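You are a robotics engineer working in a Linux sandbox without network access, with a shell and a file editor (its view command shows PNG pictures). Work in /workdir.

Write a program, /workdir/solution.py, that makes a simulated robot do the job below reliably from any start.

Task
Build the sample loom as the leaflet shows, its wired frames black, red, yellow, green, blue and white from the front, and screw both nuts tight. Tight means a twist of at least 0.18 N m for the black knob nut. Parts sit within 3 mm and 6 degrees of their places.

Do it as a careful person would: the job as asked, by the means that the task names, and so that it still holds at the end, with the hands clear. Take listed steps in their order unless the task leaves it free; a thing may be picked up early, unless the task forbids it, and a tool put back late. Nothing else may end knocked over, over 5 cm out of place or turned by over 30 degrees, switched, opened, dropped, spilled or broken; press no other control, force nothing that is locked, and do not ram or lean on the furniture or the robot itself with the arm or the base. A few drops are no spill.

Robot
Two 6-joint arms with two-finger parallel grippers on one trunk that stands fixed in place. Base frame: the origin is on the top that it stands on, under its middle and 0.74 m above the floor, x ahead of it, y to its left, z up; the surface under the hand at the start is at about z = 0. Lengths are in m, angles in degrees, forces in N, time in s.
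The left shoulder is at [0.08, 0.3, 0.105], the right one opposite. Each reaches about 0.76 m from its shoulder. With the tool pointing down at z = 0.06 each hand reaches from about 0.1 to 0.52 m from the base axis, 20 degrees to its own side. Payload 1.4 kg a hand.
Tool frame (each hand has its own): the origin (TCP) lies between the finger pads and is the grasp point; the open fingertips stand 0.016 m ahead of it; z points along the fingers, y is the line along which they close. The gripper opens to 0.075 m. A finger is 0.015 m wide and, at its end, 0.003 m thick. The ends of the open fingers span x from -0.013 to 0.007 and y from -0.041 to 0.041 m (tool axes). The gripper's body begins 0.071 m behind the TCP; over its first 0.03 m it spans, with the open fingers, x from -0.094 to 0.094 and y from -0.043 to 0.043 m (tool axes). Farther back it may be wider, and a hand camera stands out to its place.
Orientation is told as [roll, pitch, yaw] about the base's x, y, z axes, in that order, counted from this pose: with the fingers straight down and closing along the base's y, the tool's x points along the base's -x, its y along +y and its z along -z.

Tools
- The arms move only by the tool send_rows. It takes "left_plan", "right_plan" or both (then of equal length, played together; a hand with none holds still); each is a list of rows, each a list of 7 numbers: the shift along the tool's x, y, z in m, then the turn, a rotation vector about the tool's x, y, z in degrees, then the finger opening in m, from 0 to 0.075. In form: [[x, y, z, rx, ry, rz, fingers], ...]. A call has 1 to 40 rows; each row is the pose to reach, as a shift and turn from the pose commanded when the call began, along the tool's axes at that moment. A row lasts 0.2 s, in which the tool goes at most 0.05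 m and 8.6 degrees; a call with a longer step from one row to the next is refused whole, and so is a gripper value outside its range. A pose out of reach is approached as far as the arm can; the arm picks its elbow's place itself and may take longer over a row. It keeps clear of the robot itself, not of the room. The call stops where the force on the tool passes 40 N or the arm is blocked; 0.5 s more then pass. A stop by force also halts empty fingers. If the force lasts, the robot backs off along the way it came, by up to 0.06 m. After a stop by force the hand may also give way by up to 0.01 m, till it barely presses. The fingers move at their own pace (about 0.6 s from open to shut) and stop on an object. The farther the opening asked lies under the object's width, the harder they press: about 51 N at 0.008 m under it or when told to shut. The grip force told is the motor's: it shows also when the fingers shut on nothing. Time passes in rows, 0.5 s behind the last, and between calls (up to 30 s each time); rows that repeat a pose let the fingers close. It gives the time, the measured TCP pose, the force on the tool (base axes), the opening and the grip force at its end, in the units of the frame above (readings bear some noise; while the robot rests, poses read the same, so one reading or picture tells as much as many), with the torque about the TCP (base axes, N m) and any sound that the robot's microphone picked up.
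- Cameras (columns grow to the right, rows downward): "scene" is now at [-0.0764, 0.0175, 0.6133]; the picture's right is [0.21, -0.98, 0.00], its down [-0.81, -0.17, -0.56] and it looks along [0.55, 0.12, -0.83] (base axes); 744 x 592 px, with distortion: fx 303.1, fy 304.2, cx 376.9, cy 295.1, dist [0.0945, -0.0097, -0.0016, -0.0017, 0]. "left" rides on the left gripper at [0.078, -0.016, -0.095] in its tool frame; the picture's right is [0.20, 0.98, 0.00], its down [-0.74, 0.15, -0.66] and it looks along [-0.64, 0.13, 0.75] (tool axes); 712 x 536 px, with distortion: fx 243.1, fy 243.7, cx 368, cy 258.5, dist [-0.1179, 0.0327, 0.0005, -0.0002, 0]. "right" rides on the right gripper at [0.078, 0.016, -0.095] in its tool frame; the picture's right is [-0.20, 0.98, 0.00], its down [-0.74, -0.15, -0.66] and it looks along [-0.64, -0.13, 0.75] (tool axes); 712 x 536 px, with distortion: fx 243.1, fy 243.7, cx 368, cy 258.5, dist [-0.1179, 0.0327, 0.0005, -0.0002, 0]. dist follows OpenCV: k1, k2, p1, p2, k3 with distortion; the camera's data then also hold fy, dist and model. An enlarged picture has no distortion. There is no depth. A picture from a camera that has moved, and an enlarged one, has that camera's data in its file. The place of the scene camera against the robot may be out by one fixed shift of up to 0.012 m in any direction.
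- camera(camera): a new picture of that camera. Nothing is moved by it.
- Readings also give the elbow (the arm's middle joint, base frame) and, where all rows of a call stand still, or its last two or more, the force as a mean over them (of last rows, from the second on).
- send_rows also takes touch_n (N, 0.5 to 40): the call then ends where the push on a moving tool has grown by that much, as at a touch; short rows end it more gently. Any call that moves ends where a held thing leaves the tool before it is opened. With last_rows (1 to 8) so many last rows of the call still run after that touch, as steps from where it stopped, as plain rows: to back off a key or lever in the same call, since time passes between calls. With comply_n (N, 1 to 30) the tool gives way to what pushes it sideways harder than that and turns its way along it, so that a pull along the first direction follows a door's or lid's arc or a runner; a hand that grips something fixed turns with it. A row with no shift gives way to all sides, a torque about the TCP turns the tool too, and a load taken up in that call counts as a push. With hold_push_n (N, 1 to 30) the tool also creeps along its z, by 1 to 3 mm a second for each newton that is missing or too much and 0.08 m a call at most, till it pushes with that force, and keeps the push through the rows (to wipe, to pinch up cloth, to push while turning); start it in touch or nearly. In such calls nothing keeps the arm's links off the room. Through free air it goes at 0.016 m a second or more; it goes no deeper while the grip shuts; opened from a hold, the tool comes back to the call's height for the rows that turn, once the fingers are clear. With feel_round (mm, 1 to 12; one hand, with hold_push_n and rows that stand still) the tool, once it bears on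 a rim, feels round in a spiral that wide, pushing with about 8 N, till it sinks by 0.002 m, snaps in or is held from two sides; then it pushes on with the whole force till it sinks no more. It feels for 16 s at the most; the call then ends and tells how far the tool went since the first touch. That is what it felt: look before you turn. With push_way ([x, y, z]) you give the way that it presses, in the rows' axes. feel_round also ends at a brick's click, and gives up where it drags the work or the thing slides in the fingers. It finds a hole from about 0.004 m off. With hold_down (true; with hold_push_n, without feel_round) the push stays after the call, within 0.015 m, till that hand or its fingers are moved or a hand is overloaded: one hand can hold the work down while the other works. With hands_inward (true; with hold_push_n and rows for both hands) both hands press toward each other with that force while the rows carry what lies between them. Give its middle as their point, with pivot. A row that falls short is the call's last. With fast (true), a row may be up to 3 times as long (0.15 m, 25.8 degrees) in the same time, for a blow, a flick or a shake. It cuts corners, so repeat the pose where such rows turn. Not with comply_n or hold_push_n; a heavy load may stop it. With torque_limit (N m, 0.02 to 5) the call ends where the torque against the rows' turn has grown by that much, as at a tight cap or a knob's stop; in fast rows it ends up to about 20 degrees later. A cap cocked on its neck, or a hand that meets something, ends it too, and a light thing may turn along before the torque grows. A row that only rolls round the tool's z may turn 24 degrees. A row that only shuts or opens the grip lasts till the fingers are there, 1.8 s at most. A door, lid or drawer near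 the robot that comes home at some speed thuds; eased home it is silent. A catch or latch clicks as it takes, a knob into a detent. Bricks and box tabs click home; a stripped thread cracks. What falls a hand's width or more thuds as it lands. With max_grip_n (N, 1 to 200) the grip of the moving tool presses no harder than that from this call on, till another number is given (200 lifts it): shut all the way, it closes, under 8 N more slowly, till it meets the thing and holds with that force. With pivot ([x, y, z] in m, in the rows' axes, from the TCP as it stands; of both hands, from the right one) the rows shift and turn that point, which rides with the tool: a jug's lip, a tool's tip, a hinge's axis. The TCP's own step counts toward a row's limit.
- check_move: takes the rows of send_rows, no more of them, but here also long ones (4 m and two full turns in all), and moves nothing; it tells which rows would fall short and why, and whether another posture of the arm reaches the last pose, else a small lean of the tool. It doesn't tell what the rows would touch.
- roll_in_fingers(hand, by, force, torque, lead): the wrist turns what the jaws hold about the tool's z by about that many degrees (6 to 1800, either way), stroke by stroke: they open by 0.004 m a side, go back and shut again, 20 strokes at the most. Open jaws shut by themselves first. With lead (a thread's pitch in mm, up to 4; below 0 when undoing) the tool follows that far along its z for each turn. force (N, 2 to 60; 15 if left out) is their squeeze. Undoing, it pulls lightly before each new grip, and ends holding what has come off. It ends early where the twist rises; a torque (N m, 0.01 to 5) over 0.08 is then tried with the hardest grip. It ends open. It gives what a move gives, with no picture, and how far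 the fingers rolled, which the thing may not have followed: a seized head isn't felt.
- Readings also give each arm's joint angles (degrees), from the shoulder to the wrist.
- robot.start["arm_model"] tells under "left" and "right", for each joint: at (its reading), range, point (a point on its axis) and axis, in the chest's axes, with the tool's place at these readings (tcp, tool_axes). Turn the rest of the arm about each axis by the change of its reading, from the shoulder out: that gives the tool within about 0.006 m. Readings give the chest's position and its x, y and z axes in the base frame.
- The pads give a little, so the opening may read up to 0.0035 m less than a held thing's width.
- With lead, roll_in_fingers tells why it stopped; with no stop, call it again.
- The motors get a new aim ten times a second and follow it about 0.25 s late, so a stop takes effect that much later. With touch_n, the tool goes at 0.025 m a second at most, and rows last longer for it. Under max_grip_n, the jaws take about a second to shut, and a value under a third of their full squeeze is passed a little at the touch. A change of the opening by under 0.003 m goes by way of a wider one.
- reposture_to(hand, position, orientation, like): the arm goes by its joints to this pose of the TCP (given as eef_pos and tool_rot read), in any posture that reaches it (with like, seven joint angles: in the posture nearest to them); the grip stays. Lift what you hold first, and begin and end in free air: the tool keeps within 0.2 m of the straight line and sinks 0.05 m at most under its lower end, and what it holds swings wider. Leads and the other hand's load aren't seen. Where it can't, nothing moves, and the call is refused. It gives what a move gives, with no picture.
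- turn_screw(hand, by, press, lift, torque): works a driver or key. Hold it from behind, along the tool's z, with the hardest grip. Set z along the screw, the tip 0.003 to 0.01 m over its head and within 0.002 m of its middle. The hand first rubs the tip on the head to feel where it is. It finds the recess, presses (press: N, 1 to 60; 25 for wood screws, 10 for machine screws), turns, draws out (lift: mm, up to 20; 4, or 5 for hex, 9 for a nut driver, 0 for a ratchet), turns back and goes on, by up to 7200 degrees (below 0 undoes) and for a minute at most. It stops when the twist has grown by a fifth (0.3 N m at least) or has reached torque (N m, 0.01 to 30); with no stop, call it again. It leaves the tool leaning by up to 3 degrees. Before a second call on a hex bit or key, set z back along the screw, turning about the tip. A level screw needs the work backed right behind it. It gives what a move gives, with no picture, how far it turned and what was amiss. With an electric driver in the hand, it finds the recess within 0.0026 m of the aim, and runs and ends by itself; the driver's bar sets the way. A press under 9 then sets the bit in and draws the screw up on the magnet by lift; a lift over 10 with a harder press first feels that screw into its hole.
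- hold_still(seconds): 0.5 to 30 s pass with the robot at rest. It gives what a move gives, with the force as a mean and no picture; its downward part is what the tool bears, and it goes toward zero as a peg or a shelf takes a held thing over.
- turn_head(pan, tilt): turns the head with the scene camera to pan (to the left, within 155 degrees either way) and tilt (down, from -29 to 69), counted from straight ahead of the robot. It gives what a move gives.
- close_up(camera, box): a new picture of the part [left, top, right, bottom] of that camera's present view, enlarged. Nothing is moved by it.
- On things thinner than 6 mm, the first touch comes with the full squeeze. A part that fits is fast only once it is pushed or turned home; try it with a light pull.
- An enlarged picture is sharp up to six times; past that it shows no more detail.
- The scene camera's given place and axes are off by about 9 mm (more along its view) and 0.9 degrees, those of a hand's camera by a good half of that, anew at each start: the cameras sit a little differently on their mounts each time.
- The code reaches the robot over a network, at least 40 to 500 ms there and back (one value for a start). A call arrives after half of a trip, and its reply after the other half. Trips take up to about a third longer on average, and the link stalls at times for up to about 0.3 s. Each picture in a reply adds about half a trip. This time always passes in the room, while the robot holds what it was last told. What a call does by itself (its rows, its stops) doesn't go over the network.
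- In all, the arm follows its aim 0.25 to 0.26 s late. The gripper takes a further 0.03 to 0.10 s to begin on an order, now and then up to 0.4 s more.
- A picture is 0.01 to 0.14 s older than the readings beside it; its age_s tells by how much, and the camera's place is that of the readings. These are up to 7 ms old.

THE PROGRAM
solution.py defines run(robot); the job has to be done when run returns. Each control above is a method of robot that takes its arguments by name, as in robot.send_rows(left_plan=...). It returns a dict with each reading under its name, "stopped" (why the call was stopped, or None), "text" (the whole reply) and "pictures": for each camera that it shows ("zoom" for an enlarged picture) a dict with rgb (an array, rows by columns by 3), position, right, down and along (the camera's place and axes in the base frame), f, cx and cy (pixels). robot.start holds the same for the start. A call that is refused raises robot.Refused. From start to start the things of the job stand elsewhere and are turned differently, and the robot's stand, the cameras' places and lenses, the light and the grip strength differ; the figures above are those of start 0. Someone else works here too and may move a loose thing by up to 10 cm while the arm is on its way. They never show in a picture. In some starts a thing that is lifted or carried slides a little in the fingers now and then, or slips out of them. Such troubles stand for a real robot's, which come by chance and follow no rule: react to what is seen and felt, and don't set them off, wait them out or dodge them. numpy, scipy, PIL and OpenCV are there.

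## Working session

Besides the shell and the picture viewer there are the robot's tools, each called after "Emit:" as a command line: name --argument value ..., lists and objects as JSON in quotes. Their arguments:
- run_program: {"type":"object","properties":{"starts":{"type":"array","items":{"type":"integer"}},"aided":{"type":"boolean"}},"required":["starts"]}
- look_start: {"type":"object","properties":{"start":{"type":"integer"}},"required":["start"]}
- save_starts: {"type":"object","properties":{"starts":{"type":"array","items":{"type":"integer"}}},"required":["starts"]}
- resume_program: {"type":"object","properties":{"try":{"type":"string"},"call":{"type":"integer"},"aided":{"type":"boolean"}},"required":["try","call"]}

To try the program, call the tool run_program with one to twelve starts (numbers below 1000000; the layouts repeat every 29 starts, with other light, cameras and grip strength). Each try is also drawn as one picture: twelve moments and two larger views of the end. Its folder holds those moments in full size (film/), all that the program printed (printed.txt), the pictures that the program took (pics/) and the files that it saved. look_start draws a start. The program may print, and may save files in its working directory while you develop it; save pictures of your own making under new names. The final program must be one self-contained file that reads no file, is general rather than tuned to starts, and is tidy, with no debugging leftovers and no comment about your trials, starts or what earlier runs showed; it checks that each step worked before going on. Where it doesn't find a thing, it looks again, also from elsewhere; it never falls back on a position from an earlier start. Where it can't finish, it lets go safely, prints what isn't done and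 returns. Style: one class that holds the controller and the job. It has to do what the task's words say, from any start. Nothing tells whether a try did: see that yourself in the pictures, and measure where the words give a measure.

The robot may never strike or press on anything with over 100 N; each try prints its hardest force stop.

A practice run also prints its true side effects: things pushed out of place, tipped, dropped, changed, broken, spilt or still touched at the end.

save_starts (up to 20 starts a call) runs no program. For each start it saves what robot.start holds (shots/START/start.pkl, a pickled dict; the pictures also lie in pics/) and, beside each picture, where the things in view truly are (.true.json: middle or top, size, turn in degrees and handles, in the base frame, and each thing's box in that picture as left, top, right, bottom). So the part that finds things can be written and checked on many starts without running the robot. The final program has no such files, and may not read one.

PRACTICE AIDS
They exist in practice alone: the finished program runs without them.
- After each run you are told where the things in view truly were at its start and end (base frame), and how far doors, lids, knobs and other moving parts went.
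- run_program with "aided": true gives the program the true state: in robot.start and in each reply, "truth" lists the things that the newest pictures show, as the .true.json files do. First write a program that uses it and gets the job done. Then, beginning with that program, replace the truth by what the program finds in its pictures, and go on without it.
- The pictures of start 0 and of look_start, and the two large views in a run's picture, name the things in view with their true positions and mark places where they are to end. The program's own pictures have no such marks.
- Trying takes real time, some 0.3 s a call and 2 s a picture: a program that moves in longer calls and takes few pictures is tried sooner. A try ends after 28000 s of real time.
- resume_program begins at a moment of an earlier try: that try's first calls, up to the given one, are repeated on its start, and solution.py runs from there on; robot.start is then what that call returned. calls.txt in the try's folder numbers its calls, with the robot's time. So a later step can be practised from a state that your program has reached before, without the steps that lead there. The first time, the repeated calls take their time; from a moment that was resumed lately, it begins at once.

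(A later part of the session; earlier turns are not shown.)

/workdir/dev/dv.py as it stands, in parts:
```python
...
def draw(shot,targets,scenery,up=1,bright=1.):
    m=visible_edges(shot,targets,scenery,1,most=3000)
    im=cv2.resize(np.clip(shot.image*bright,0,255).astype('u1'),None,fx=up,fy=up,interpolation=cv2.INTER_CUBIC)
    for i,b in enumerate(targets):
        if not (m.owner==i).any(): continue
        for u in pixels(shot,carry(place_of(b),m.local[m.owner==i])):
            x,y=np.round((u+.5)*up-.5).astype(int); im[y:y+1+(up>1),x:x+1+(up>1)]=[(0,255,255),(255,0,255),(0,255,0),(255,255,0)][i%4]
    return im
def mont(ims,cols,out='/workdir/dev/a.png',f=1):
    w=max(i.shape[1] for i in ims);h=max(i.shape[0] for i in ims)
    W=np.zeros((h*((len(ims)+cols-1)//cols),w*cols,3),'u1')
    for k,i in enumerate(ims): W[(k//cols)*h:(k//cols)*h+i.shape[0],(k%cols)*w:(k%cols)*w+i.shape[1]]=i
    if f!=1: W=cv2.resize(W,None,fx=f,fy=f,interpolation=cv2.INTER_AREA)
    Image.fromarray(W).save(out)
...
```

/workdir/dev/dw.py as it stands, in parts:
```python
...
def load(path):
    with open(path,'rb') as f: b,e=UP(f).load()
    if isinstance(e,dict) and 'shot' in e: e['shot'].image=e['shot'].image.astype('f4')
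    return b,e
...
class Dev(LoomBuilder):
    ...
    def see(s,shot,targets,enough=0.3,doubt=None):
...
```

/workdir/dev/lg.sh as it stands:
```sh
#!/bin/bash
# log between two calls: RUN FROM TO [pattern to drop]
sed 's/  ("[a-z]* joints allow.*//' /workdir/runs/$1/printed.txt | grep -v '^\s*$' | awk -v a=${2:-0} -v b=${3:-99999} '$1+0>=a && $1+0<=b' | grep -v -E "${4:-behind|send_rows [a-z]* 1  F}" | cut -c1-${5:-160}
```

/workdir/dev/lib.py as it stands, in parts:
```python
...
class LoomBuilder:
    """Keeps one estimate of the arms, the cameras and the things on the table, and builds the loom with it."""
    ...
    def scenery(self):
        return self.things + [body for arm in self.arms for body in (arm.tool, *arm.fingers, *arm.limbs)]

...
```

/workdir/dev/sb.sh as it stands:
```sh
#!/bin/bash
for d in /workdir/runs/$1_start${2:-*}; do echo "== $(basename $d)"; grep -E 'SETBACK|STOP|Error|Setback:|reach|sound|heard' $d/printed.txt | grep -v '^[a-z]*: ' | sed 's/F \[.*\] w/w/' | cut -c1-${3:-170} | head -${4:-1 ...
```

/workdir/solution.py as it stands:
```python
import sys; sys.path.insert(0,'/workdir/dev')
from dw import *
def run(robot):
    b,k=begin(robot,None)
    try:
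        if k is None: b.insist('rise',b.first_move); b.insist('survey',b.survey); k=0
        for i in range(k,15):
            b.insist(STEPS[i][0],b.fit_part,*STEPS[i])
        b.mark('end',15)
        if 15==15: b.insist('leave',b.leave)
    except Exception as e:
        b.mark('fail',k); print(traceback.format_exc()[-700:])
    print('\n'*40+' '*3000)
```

```bash
cd /workdir; dev/sb.sh 023 '*' 170 30; for d in runs/023_*; do echo $d $(grep -E 'twist|PICK nut' $d/printed.txt | awk '{printf "%s ", ($3=="PICK")?"|":$4}'); done; tail -n 3 runs/023_start5/printed.txt | cut -c1-300; df -h . | tail -1
```

```text
== 023_start5
 111  217.3 SETBACK warp it slipped out of the fingers
== 023_start59
== 023_start60
== 023_start61
  62  121.5 SETBACK side it slipped out of the fingers
 205  325.0 SETBACK bar it slipped out of the fingers
== 023_start62
 124  228.3 SETBACK warp it does not lie in its seat
 396  614.7 SETBACK green it did not enter the notches
 412  632.5 SETBACK green the way is out of reach
 450  669.8 SETBACK green it did not enter the notches
 456  676.4 SETBACK green the way is out of reach
 491  714.9 SETBACK green it did not enter the notches
 698 1009.2    . send_rows left 7  w 0.0 39.0 STOP stopped in row 7 (left hand): the held thing left the tool; the commanded pose is now the measured one ('stopped in row
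 700 1011.1 SETBACK rail it slipped out of the fingers
 718 1047.4    . send_rows left 37  w 0.0 37.1 STOP stopped in row 10 (left hand): the held thing left the tool; the commanded pose is now the measured one ('stopped in r
 720 1049.3 SETBACK rail it slipped out of the fingers
 775 1124.4 SETBACK nut it is not where it was
== 023_start7
 145  272.6    . send_rows right 26  w 0.0 41.1 STOP stopped in row 11 (right hand): the held thing left the tool; the commanded pose is now the measured one ('stopped in
 147  274.4 SETBACK cloth it slipped out of the fingers
 548  824.9    . send_rows right 5  w 0.0641 0.1  ('right hand out of reach, approached as far as the arm can', "row 5 (row 5: the arm would meet the robot's body; short 
 550  826.7 SETBACK rail the hand was stopped
 560  837.7    . send_rows right 4  w 0.0641 0.1  ('right hand out of reach, approached as far as the arm can', "row 2 (row 2: the arm would meet the robot's body; short 
 562  839.6 SETBACK rail the hand was stopped
== 023_start71
== 023_start82
 221  354.1 SETBACK bar it does not lie in its seat
 265  403.1 SETBACK bar it does not lie in its seat
 305  449.6 SETBACK bar it does not lie in its seat
 360  506.9 SETBACK bar it does not lie in its seat
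 412  561.7 SETBACK bar it does not lie in its seat
 454  601.6 SETBACK bar it did not enter the notches
 480  628.9 SETBACK bar it does not lie in its seat
 521  676.0 SETBACK bar it does not lie in its seat
runs/023_start5 | 0.05 0.09 0.05 0.00 0.04 0.06 0.07 0.05 0.30 0.18 0.16 0.22 0.27 0.32 0.43 0.54 | 0.05 -0.01 0.03 -0.01 0.06 0.06 0.10 0.18 0.35 0.32 0.48 0.28 0.42
runs/023_start59 | 0.04 0.06 0.05 0.06 0.09 0.08 0.07 -0.00 0.13 0.12 0.38 0.25 0.39 | 0.02 -0.02 0.04 0.05 0.05 0.11 0.28 0.12 0.27 0.31 0.27 0.36 0.44
runs/023_start60 | 0.07 0.04 0.05 0.06 0.07 0.07 0.20 0.08 0.46 0.29 0.37 | 0.02 0.07 0.06 0.06 0.18 0.08 0.27 0.52 0.37
runs/023_start61 | 0.07 -0.02 0.05 -0.01 0.05 -0.02 0.01 -0.03 0.35 0.26 0.21 0.31 0.53 0.57 | -0.00 0.06 0.01 0.01 0.05 0.02 0.09 0.10 0.20 0.30 0.47 0.27 0.53
runs/023_start62 | | -0.01 0.05 0.02 0.06 0.01 0.03 0.04 0.03 0.08 0.07 0.28 0.42 0.35 0.32 0.47 | 0.04 0.04 0.08 0.10 -0.01 0.04 0.16 0.29 0.10 0.26 0.29 0.23 0.36 0.40 0.32 0.37
runs/023_start7 | 0.08 0.04 0.03 0.04 0.08 0.05 0.03 0.06 0.09 0.09 0.25 0.21 0.24 0.27 0.31 0.25 0.50 0.62 | -0.01 -0.01 0.00 0.05 -0.02 0.03 0.37 0.29 0.37
runs/023_start71 | 0.12 0.07 0.05 0.07 -0.00 0.00 0.10 0.02 0.02 -0.10 0.27 0.37 0.36 | 0.03 -0.02 -0.01 0.02 0.05 -0.03 -0.01 0.01 0.39 0.42
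runs/023_start82 | 0.10 0.05 0.04 0.09 0.04 0.04 0.04 0.07 0.35 0.18 0.40 0.25 0.54 | 0.03 -0.00 0.06 0.04 0.02 0.06 0.24 0.38 0.19 0.52


                                                                                                                                                                                                                                                                                                            
/dev/vda        252G   15G   67G  18% /
```

View /workdir/runs/023_start62/film.png

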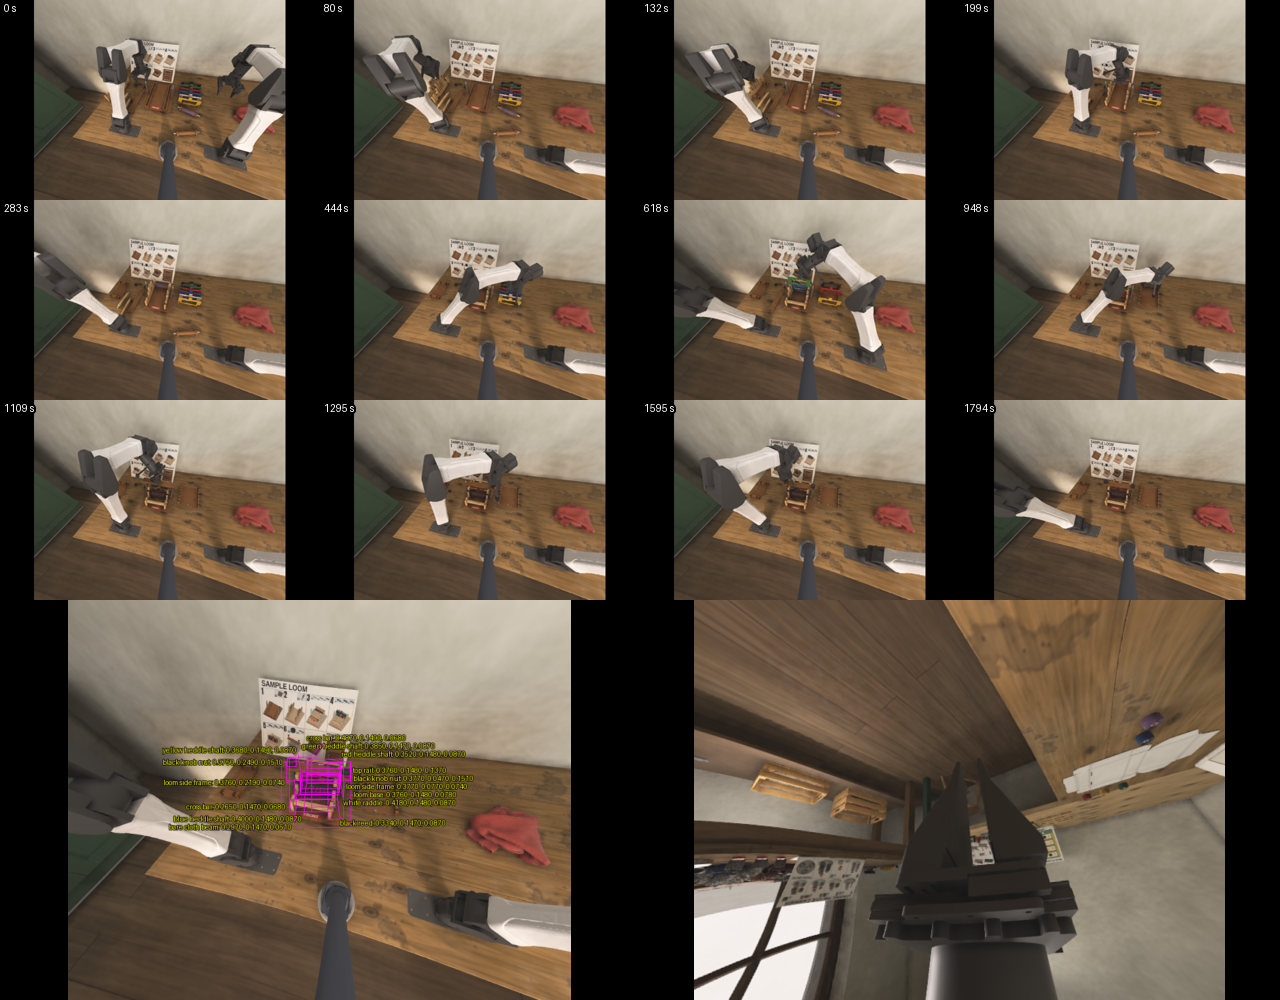

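```bash
cd /workdir; dev/lg.sh 023_start82 180 268 'behind|send_rows [a-z]* 1  F|base\+side|reposture' 175
```

```text
 180  305.4   find bar False  
 181  310.5    . send_rows left 19  F [0.4, 1.7, 1.1] M [0.01, -0.04, 0.02] w 0.0749 0.1 
 183  311.3   find bar True [143.51 630.18   8.03] -85.6
 183  311.3 PICK bar left cost 3.1 grip [ 0.  0. 11.] [ 0.  0. -1.] [ 1. -0.  0.]
 184  315.1    . send_rows left 12  F [-1.0, -1.1, 0.3] M [0.0, -0.05, -0.03] w 0.0398 0.0 
 186  315.9   see left bar OK score 0.74 sup 0.75 n 267  [-0.5 -3.4 -0.4 | -0.05 0.63 0.04] cpu 0.1
 187  317.0   settled [0.8 -0.4 -0.3 | -0.63 -0.60 -0.13]
 188  318.6    . send_rows left 5  F [-0.7, 0.9, 0.3] M [-0.01, -0.01, -0.01] w 0.0398 0.0 
 189  318.6   see left bar OK score 0.74 sup 0.74 n 259  [-0.6 0.1 0.2 | -0.06 0.12 -0.00] cpu 0.1
 190  319.6   settled [-0.4 -0.8 -0.4 | -0.26 -0.02 0.25]
 191  320.6    . send_rows left 1 {'max_grip_n': 200} F [-0.9, -0.8, -0.1] M [-0.01, -0.06, 0.04] w 0.0149 54.4 
 192  322.3    . send_rows left 6  F [0.7, -0.7, -0.7] M [0.01, -0.03, -0.01] w 0.0149 53.8 
 193  322.3   see left bar OK score 0.68 sup 0.68 n 154  [0.0 -0.3 1.3 | -0.23 0.27 -0.43] cpu 0.0
 194  327.2    . send_rows left 20  F [-1.9, 0.7, -0.1] M [-0.01, -0.04, 0.01] w 0.0149 54.3 
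 196  328.0   see left bar OK score 0.66 sup 0.66 n 152  [-0.1 -0.0 0.3 | -0.20 0.18 0.01] cpu 0.1
 197  328.0   see left bar OK score 0.66 sup 0.66 n 154  [-0.1 0.0 -0.1 | 0.23 0.15 -0.18] cpu 0.1
 198  328.0   see scene bar OK score 0.39 sup 0.40 n 151  [-0.0 0.1 0.1 | -0.50 0.09 0.03] cpu 0.0
 198  328.0  at [-0.0 -0.9 36.6 | 0.00 -0.75 -0.12] +- [0.1 0.1 0.2 | 0.18 0.32 0.09] in hand [0.6 -0.1 2.0 | 0.38 -0.35 -0.18]
 203  333.4   settled [-0.1 0.1 -0.4 | 0.13 0.69 -0.13]
 204  333.4   see left bar OK score 0.62 sup 0.63 n 154  [-0.1 -0.0 0.0 | 0.38 0.19 -0.16] cpu 0.0
 205  333.4   see scene bar OK score 0.40 sup 0.40 n 148  [-0.0 0.0 0.2 | -0.31 0.04 0.03] cpu 0.0
 205  333.4  at [0.1 4.1 30.0 | 4.04 0.58 -0.17] +- [0.1 0.1 0.2 | 0.18 0.30 0.09] in hand [0.6 -0.1 2.2 | 0.46 -0.27 -0.21]
 206  337.0    . send_rows left 11  F [0.2, 0.1, -0.4] M [0.03, -0.01, -0.01] w 0.0149 54.5 
 207  338.4    . send_rows left 4  F [2.3, 0.2, 0.1] M [0.05, 0.04, 0.0] w 0.0149 53.9 
 208  338.4   see left bar OK score 0.71 sup 0.71 n 145  [0.0 0.0 0.0 | 0.20 0.19 -0.27] cpu 0.0
 209  338.4   see scene bar OK score 0.44 sup 0.45 n 127  [-0.1 0.1 0.0 | -0.58 0.03 0.04] cpu 0.0
 209  338.4  at [0.3 -1.3 8.1 | 0.50 0.05 0.05] +- [0.1 0.1 0.2 | 0.19 0.33 0.10] in hand [0.6 -0.0 2.2 | 0.40 -0.59 -0.24]
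 210  340.6    . send_rows left 4  F [2.6, -0.6, 2.2] M [0.11, 0.04, 0.05] w 0.0149 54.0 
 211  340.6   see left bar OK score 0.74 sup 0.74 n 130  [-0.0 0.0 -0.1 | 0.33 0.18 -0.19] cpu 0.0
 212  340.6   see scene bar OK score 0.36 sup 0.36 n 104  [-0.1 0.1 0.1 | -0.45 0.13 0.04] cpu 0.0
 212  340.6  at [0.0 -0.4 0.5 | 0.29 -0.10 0.27] +- [0.1 0.1 0.2 | 0.20 0.35 0.11] in hand [0.7 0.0 2.3 | 0.45 -0.67 -0.20]
 214  344.2    . send_rows left 6  F [-3.4, -0.4, -1.0] M [-0.02, -0.06, 0.06] w 0.022 0.1 
 215  344.2   see left bar OK score 0.63 sup 0.64 n 182  [0.2 -0.1 1.9 | -1.25 2.29 0.42] cpu 0.1
 216  344.2   see scene bar OK score 0.45 sup 0.49 n 138 wide 0.61 [-7.9 -1.9 -9.1 | 0.60 3.50 0.38] cpu 0.2
 216  344.2  lies bar [119.2 2.0 61.3 | 9.22 1.00 -179.06]
 217  351.5    . send_rows left 28  F [-1.1, 0.7, -1.0] M [-0.01, -0.02, 0.02] w 0.022 0.1 
 218  353.3    . send_rows left 6  F [-1.1, 2.3, 1.9] M [0.0, -0.02, -0.05] w 0.022 0.0 
 220  354.1   see left bar FAIL None  [0.0 0.0 0.0 | 0.00 0.00 0.00] cpu 0.0
 221  354.1   see scene bar OK score 0.60 sup 0.61 n 223  [-2.3 -0.2 -2.0 | -0.42 4.36 0.60] cpu 0.2
 221  354.1  lies bar [113.6 0.3 66.1 | 6.82 0.65 -179.31]
 221  354.1 SETBACK bar it does not lie in its seat
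 221  354.1 MARK s4_6
 221  354.1 PICK bar left cost 4.8 grip [ 0.  0. 11.] [ 0.  0. -1.] [ 1. -0.  0.]
 222  361.0    . send_rows left 27  F [1.1, 0.3, 0.9] M [-0.02, 0.02, 0.05] w 0.0239 0.0 
 223  363.0    . send_rows left 7  F [-2.1, 0.2, -0.5] M [0.01, 0.0, 0.01] w 0.0239 0.0 
 225  363.8   see left bar OK score 0.74 sup 0.77 n 165  [2.9 -0.4 1.2 | -0.13 -2.15 -0.33] cpu 0.2
 226  364.9   settled [0.8 0.2 -1.4 | -0.03 1.38 -0.05]
 227  366.5    . send_rows left 5  F [-0.7, 0.2, 1.5] M [-0.03, 0.03, 0.03] w 0.0239 0.1 
 228  366.5   see left bar OK score 0.73 sup 0.74 n 156  [0.3 -0.3 0.2 | 0.06 -0.70 0.02] cpu 0.1
 232  370.0   settled [-0.7 0.1 0.0 | 0.34 -0.22 -0.11]
 233  371.0    . send_rows left 1 {'max_grip_n': 200} F [-0.5, -0.1, -0.4] M [0.01, 0.04, 0.03] w 0.0149 54.3 
 234  373.0    . send_rows left 7  F [-2.2, -0.8, -1.7] M [0.02, -0.01, 0.0] w 0.0149 54.3 
 235  373.0   see left bar OK score 0.68 sup 0.68 n 153  [-0.1 -0.1 0.8 | 0.03 0.17 -0.21] cpu 0.1
 236  374.8    . send_rows left 5  F [-3.6, -0.7, -1.6] M [0.03, -0.06, -0.03] w 0.0149 54.2 
 238  375.6   see left bar OK score 0.67 sup 0.67 n 154  [-0.1 -0.0 -0.1 | 0.26 0.05 -0.14] cpu 0.0
 239  375.6   see left bar OK score 0.67 sup 0.67 n 153  [-0.1 -0.0 -0.2 | 0.15 0.03 -0.19] cpu 0.0
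 240  375.6   see scene bar OK score 0.39 sup 0.40 n 157  [-0.1 0.2 -0.1 | -0.21 0.05 0.02] cpu 0.0
 240  375.6  at [0.1 -0.9 34.4 | -0.69 0.16 -0.19] +- [0.1 0.1 0.2 | 0.18 0.32 0.09] in hand [-0.1 -0.1 0.4 | 0.14 -0.04 -0.23]
 247  382.4   settled [-0.0 0.7 -0.3 | 0.02 1.26 0.07]
 248  382.4   see left bar OK score 0.65 sup 0.65 n 156  [-0.0 0.0 0.1 | 0.09 0.06 -0.18] cpu 0.0
 249  382.4   see scene bar OK score 0.40 sup 0.41 n 150  [-0.0 0.0 0.2 | -0.25 0.05 0.03] cpu 0.0
 249  382.4  at [0.2 4.2 30.4 | 4.03 1.12 0.13] +- [0.1 0.1 0.2 | 0.17 0.30 0.09] in hand [-0.0 -0.1 0.6 | 0.19 -0.19 -0.26]
 250  386.0    . send_rows left 11  F [-0.6, -1.0, -0.8] M [0.02, -0.05, -0.05] w 0.0149 53.5 
 251  387.4    . send_rows left 4  F [1.8, -0.3, -0.2] M [0.03, -0.01, 0.0] w 0.0149 53.9 
 252  387.4   see left bar OK score 0.72 sup 0.73 n 142  [0.2 0.0 0.9 | 1.67 0.16 -0.54] cpu 0.0
 253  387.4   see scene bar OK score 0.36 sup 0.44 n 133  [-0.1 0.2 -0.6 | -1.73 0.07 0.07] cpu 0.0
 253  387.4  at [0.1 -0.9 8.3 | 0.00 0.04 -0.15] +- [0.1 0.1 0.2 | 0.18 0.32 0.10] in hand [-0.0 0.1 1.0 | 0.36 -0.10 -0.47]
 254  389.6    . send_rows left 4  F [2.2, 0.3, 2.3] M [0.12, 0.01, -0.01] w 0.0149 53.9 
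 255  389.6   see left bar OK score 0.80 sup 0.80 n 121  [-0.1 -0.0 -0.0 | -0.48 0.14 -0.07] cpu 0.0
 256  389.6   see scene bar OK score 0.38 sup 0.38 n 111  [-0.0 0.1 -0.1 | -0.19 0.04 0.01] cpu 0.0
 256  389.6  at [0.3 0.2 0.7 | 0.54 -0.25 0.11] +- [0.1 0.1 0.2 | 0.20 0.35 0.11] in hand [0.1 -0.0 0.9 | 0.31 -0.76 -0.20]
 258  393.4    . send_rows left 6  F [-2.3, 0.2, -1.3] M [-0.01, 0.01, 0.01] w 0.022 0.0 
 259  393.4   see left bar OK score 0.60 sup 0.62 n 185  [0.3 -0.1 2.1 | -1.32 2.67 0.31] cpu 0.1
 260  393.4   see scene bar OK score 0.42 sup 0.46 n 140 wide 0.57 [-7.8 -1.9 -9.8 | 1.24 3.18 0.21] cpu 0.2
 260  393.4  lies bar [119.5 2.5 61.4 | 9.56 0.97 -179.29]
 261  400.5    . send_rows left 27  F [-0.4, 1.7, 2.0] M [-0.04, 0.02, -0.01] w 0.022 0.0 
 262  402.3    . send_rows left 6  F [0.1, 1.3, 0.6] M [-0.01, 0.0, -0.01] w 0.022 0.0 
 264  403.1   see left bar FAIL None  [0.0 0.0 0.0 | 0.00 0.00 0.00] cpu 0.0
 265  403.1   see scene bar OK score 0.58 sup 0.60 n 212  [-2.5 -0.7 -1.8 | -0.53 4.66 0.56] cpu 0.2
 265  403.1  lies bar [113.9 0.7 66.2 | 7.30 0.82 -179.37]
 265  403.1 SETBACK bar it does not lie in its seat
 265  403.1 MARK s4_7
 265  403.1 PICK bar left cost 4.8 grip [ 0.  0. 11.] [ 0.  0. -1.] [ 1. -0.  0.]
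 266  410.2    . send_rows left 28  F [-0.9, -0.5, -0.4] M [-0.01, 0.02, 0.01] w 0.0241 0.0 
 267  412.0    . send_rows left 6  F [1.3, -0.1, 0.8] M [-0.02, 0.0, 0.03] w 0.0241 0.1 
```

```bash
cd /workdir; cat > dev/show.py <<'E'
"""show.py RUN pattern... : overlays after refit; pattern = call number[_target substring]"""
import sys; sys.path.insert(0,'/workdir/dev')
from dw import *
run=sys.argv[1]; ims=[]
for p in sys.argv[2:]:
    n,_,t=p.partition('_')
    fs=[f for f in sorted(glob.glob(f'/workdir/runs/{run}/dbg/{int(n):04d}_*.pkl')) if f.endswith(t+'.pkl')]
    b,e=load(fs[-1]); b.rng=np.random.default_rng(0)
    ok=LoomBuilder.see(b,e['shot'],e['targets'],e['enough'],e.get('doubt'))
    print(fs[-1].split('/')[-1],ok)
    im=draw(e['shot'],e['targets'],b.scenery()); ims.append(cv2.resize(im,(712,536)) if im.shape[1]!=712 else im)
mont(ims,2 if len(ims)<=4 else 3,f=1 if len(ims)<=4 else 0.8)
E
python3 dev/show.py 023_start82 212_bar 215_bar 216_bar 221_bar
```

```text
0212_2_scene_bar.pkl True
0215_4_left_bar.pkl True
0216_6_scene_bar.pkl True
0221_0_scene_bar.pkl True
```

View /workdir/dev/a.png

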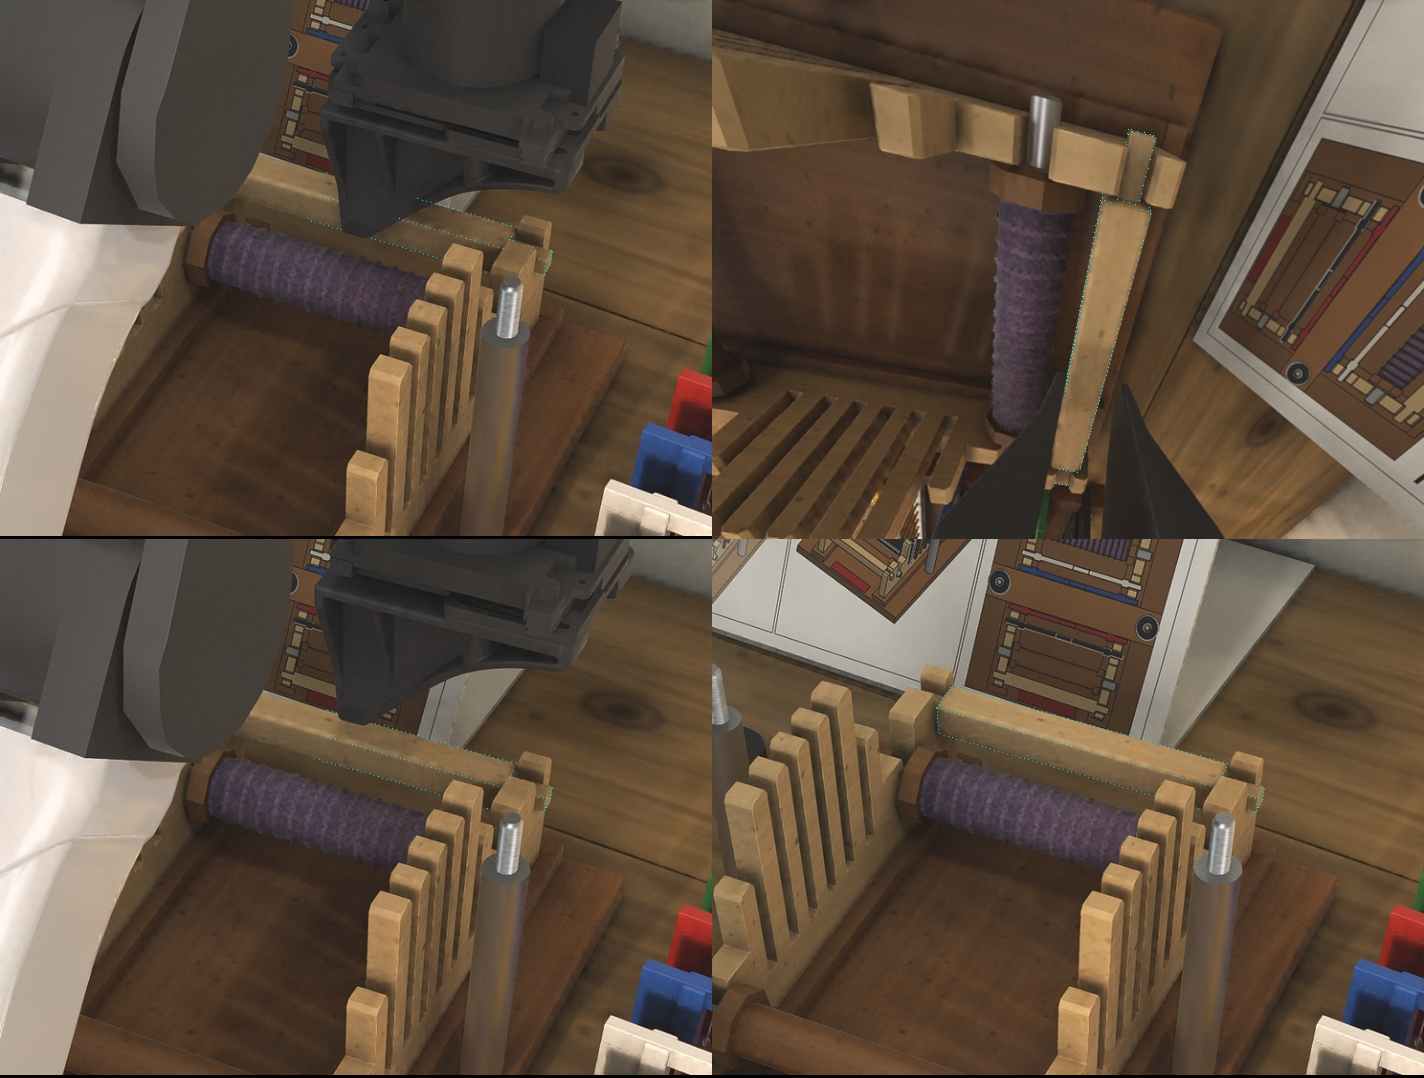

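```bash
cd /workdir; dev/lg.sh 023_start62 112 130 'behind|send_rows [a-z]* 1  F|base\+side|reposture' 175; echo; dev/lg.sh 023_start62 365 420 'behind|send_rows [a-z]* 1  F|base\+side|reposture' 175;  dev/lg.sh 023_start82 445 456 'behind|send_rows [a-z]* 1  F|base\+side|reposture' 175
```

```text
 112  209.2    . send_rows left 3  F [2.3, -1.1, 0.0] M [0.0, 0.02, 0.04] w 0.0284 50.8 
 113  211.0    . send_rows left 5  F [-0.9, -0.4, 3.7] M [0.24, 0.06, 0.05] w 0.0284 50.9 
 114  211.0   see left warp OK score 0.55 sup 0.56 n 165  [-0.1 1.5 0.7 | 0.60 0.15 0.01] cpu 0.1
 115  211.0   see scene warp OK score 0.38 sup 0.44 n 146  [0.2 -0.9 -0.6 | -0.32 -0.09 -0.01] cpu 0.0
 115  211.0  at [-0.1 1.2 0.7 | 0.35 0.46 0.35] +- [0.1 0.1 0.1 | 0.11 0.32 0.09] in hand [-1.3 -0.1 -0.6 | -0.04 -0.84 0.04]
 117  216.2    . send_rows left 8  F [-1.6, 0.9, -0.4] M [0.02, -0.02, 0.01] w 0.0444 0.2 
 118  216.2   see left warp OK score 0.56 sup 0.58 n 238  [-0.8 0.7 1.7 | 0.30 -3.67 -0.42] cpu 0.1
 119  216.2   see scene warp OK score 0.47 sup 0.52 n 213 wide 0.59 [2.7 -0.1 -5.0 | 0.52 -0.13 0.79] cpu 0.2
 119  216.2  lies warp [83.4 1.1 47.8 | 0.96 -11.42 0.78]
 120  225.1    . send_rows left 33  F [0.2, -2.1, -1.3] M [0.02, 0.01, -0.03] w 0.0444 0.1 
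 121  227.4    . send_rows left 7  F [-0.6, 2.3, 1.4] M [0.03, 0.01, -0.05] w 0.0444 0.0 
 123  228.3   see left warp FAIL None  [0.0 0.0 0.0 | 0.00 0.00 0.00] cpu 0.0
 124  228.3   see scene warp OK score 0.62 sup 0.63 n 231  [2.0 1.1 -2.7 | 0.80 -2.73 0.74] cpu 0.1
 124  228.3  lies warp [82.5 0.9 48.6 | 0.74 -10.73 0.66]
 124  228.3 SETBACK warp it does not lie in its seat
 124  228.3 MARK s2_4
 124  228.3 PICK warp left cost 0.6 grip [-1.12  3.8   8.  ] [ 0.13 -0.42 -0.9 ] [ 0.99 -0.    0.14]
 125  238.0    . send_rows left 30  F [1.8, 0.3, 0.7] M [-0.01, 0.05, 0.02] w 0.0525 0.0 
 126  241.0    . send_rows left 11  F [1.5, -0.1, 1.9] M [-0.01, 0.02, 0.05] w 0.0525 0.0 
 128  241.9   see left warp OK score 0.56 sup 0.58 n 246  [-2.8 1.6 3.6 | 0.07 -0.79 -0.66] cpu 0.1
 129  243.3   settled [0.6 -0.4 0.1 | 0.23 0.49 -0.24]
 130  245.5    . send_rows left 7  F [-0.2, -0.8, 0.7] M [0.02, 0.03, 0.02] w 0.0525 0.0 

 365  585.6    . send_rows right 3  F [-1.9, -3.0, -1.2] M [0.05, -0.06, -0.07] w 0.0052 51.1 
 371  591.3   settled [0.7 -0.4 8.0 | 0.40 -1.04 -0.15]
 372  591.3   see right green OK score 0.55 sup 0.55 n 389  [0.1 0.1 0.0 | 0.12 -0.04 0.17] cpu 0.1
 373  591.3   see scene green OK score 0.70 sup 0.71 n 593  [-0.1 -0.1 -0.3 | 0.00 -0.10 0.01] cpu 0.1
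 373  591.3  at [-1.7 -5.5 101.1 | -3.45 -1.13 -0.00] +- [0.1 0.1 0.1 | 0.06 0.06 0.06] in hand [-2.7 0.0 -5.1 | 0.21 -0.42 0.53]
 375  594.5   settled [0.2 -0.9 0.4 | -0.03 -0.90 -0.18]
 376  594.5   see right green OK score 0.55 sup 0.55 n 388  [0.0 0.1 0.1 | 0.07 -0.04 0.23] cpu 0.1
 377  594.5   see scene green OK score 0.71 sup 0.71 n 592  [0.0 -0.3 -0.1 | -0.01 -0.09 0.02] cpu 0.1
 377  594.5  at [0.5 -4.1 98.3 | -3.58 -1.29 -0.02] +- [0.1 0.1 0.1 | 0.06 0.06 0.06] in hand [-2.7 -0.0 -5.0 | 0.22 -0.44 0.55]
 384  602.5   settled [0.7 1.3 -5.7 | -0.56 -0.78 -0.02]
 385  602.5   see right green OK score 0.54 sup 0.54 n 389  [0.2 0.1 0.0 | 0.10 -0.08 0.11] cpu 0.1
 386  602.5   see scene green OK score 0.70 sup 0.70 n 583  [0.1 -0.1 0.0 | -0.09 -0.06 0.05] cpu 0.1
 386  602.5  at [-0.4 -4.7 84.6 | -5.04 -0.41 -0.15] +- [0.1 0.1 0.1 | 0.06 0.06 0.05] in hand [-2.7 -0.0 -5.0 | 0.14 -0.42 0.52]
 387  605.0    . send_rows right 3  F [-2.1, -2.0, -1.4] M [0.03, -0.02, -0.02] w 0.0052 50.9 
 392  610.4   settled [-0.2 0.8 -0.8 | -0.15 -0.27 0.08]
 393  613.1    . send_rows right 10  F [-0.8, -2.8, -1.2] M [0.02, -0.04, -0.01] w 0.0052 50.9 
 394  614.7    . send_rows right 4  F [2.0, 2.0, 3.0] M [0.02, 0.03, -0.05] w 0.0052 50.8 
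 395  614.7   see right green OK score 0.56 sup 0.56 n 388  [0.2 0.2 0.0 | 0.12 -0.11 0.30] cpu 0.1
 396  614.7   see scene green OK score 0.65 sup 0.70 n 578  [-0.0 -1.0 -0.2 | 0.24 -0.11 -0.02] cpu 0.1
 396  614.7  at [0.1 5.5 82.2 | 1.04 -0.12 0.01] +- [0.1 0.1 0.1 | 0.06 0.07 0.06] in hand [-3.0 -0.0 -4.4 | 0.14 -0.29 0.49]
 396  614.7 SETBACK green it did not enter the notches
 397  618.4    . send_rows right 5  F [-1.8, -1.5, -2.1] M [0.03, -0.03, -0.01] w 0.0052 51.0 
 397  618.4 MARK s8_11
 398  619.9    . send_rows right 4  F [-2.0, -1.6, -1.8] M [0.02, -0.04, -0.01] w 0.0052 51.8 
 400  620.9   see right green OK score 0.56 sup 0.56 n 386  [0.1 0.7 -0.1 | 0.00 -0.02 0.24] cpu 0.1
 401  620.9   see right green OK score 0.56 sup 0.56 n 390  [0.1 0.5 -0.1 | 0.04 -0.06 0.36] cpu 0.1
 402  620.9   see scene green OK score 0.69 sup 0.70 n 597  [-0.0 -0.5 0.0 | -0.10 -0.10 0.00] cpu 0.1
 402  620.9  at [-4.9 -4.4 92.3 | -1.24 1.40 -0.11] +- [0.1 0.1 0.1 | 0.06 0.06 0.06] in hand [-2.6 0.0 -5.2 | 0.26 -0.33 0.48]
 405  626.5    . send_rows right 3  F [1.7, 1.1, -0.2] M [-0.02, -0.1, -0.08] w 0.0052 51.1 
 409  630.4   settled [1.8 -1.3 -3.1 | -0.31 0.00 -0.09]
 410  630.4   see right green OK score 0.54 sup 0.54 n 391  [0.1 0.4 0.1 | 0.34 -0.06 0.09] cpu 0.1
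 411  630.4   see scene green OK score 0.69 sup 0.70 n 592  [0.0 -0.5 -0.0 | -0.14 -0.08 0.02] cpu 0.1
 411  630.4  at [-0.2 -7.8 89.4 | -4.25 0.06 -0.22] +- [0.1 0.1 0.1 | 0.06 0.06 0.05] in hand [-2.7 -0.0 -5.0 | 0.14 -0.13 0.44]
 412  632.5 SETBACK green the way is out of reach
 412  632.5 MARK s8_12
 413  635.7    . send_rows right 12  F [1.0, -0.5, 0.1] M [-0.04, 0.02, 0.02] w 0.0052 50.2 
 415  636.6   see right green OK score 0.56 sup 0.56 n 388  [0.0 0.3 0.1 | 0.13 0.02 0.20] cpu 0.1
 416  636.6   see right green OK score 0.55 sup 0.55 n 393  [0.1 0.1 0.0 | 0.05 -0.06 0.31] cpu 0.1
 417  636.6   see scene green OK score 0.68 sup 0.70 n 598  [-0.0 -0.2 -0.2 | -0.18 -0.07 0.01] cpu 0.1
 417  636.6  at [-3.4 0.3 90.5 | -1.18 1.48 0.49] +- [0.1 0.1 0.1 | 0.06 0.07 0.06] in hand [-2.6 0.0 -5.2 | 0.26 -0.14 0.40]
 450  597.4   settled [0.5 -0.4 0.7 | -0.09 0.62 -0.04]
 451  600.2    . send_rows left 11  F [-2.3, 0.7, -0.5] M [-0.01, 0.0, -0.06] w 0.0149 54.1 
 452  601.6    . send_rows left 4  F [1.3, -0.9, 0.8] M [-0.01, -0.02, -0.01] w 0.0149 53.5 
 453  601.6   see left bar OK score 0.72 sup 0.73 n 144  [0.2 0.0 1.4 | 2.07 0.18 -0.56] cpu 0.0
 454  601.6   see scene bar FAIL score 0.29 sup 0.41 n 126  [0.0 0.0 0.0 | 0.00 0.00 0.00] cpu 0.0
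 454  601.6  at [0.0 -0.4 11.7 | -1.96 -0.18 -0.38] +- [0.1 0.1 0.3 | 0.32 0.34 0.10] in hand [-0.1 0.2 2.4 | 0.23 2.41 -0.62]
 454  601.6 SETBACK bar it did not enter the notches
 455  604.1    . send_rows left 6  F [-2.6, -0.8, -1.2] M [-0.01, 0.01, -0.04] w 0.0149 54.1 
 455  604.1 MARK s4_11
 456  605.5    . send_rows left 4  F [-1.3, 0.5, -1.0] M [-0.05, -0.01, -0.01] w 0.0149 54.4 
```

```bash
cd /workdir && ls && wc -l src/*.py && df -h . | tail -1 && cat dev/build.py dev/go.py
```

```text
dev
pics
runs
shots
solution.py
src
src_019
start0
  202 src/a_geometry.py
  123 src/b_solids.py
  168 src/c_kit.py
  258 src/d_vision.py
   93 src/e_search.py
   53 src/f1_grips.py
   72 src/f2_paths.py
  344 src/g_robot.py
  124 src/h_look.py
   66 src/i_plan.py
  404 src/j_job.py
 1907 total
/dev/vda        252G   15G   67G  18% /
import glob,sys
src=''.join(open(f).read() for f in sorted(glob.glob('/workdir/src/*.py')))
open('/workdir/dev/lib.py','w').write(src)
import sys
res=sys.argv[1] if len(sys.argv)>1 and sys.argv[1]!='-' else None
until=int(sys.argv[2]) if len(sys.argv)>2 else 15
open('/workdir/solution.py','w').write(f"""import sys; sys.path.insert(0,'/workdir/dev')
from dw import *
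def run(robot):
    b,k=begin(robot,{('/workdir/runs/'+res) if res else None!r})
    try:
        if k is None: b.insist('rise',b.first_move); b.insist('survey',b.survey); k=0
        for i in range(k,{until}):
            b.insist(STEPS[i][0],b.fit_part,*STEPS[i])
        b.mark('end',{until})
        if {until}==15: b.insist('leave',b.leave)
    except Exception as e:
        b.mark('fail',k); print(traceback.format_exc()[-700:])
    print('\\n'*40+' '*3000)
""")
if res:
    sys.path.insert(0,'/workdir/dev'); from dw import *
    print('call',load('/workdir/runs/'+res)[1]['n'])
```

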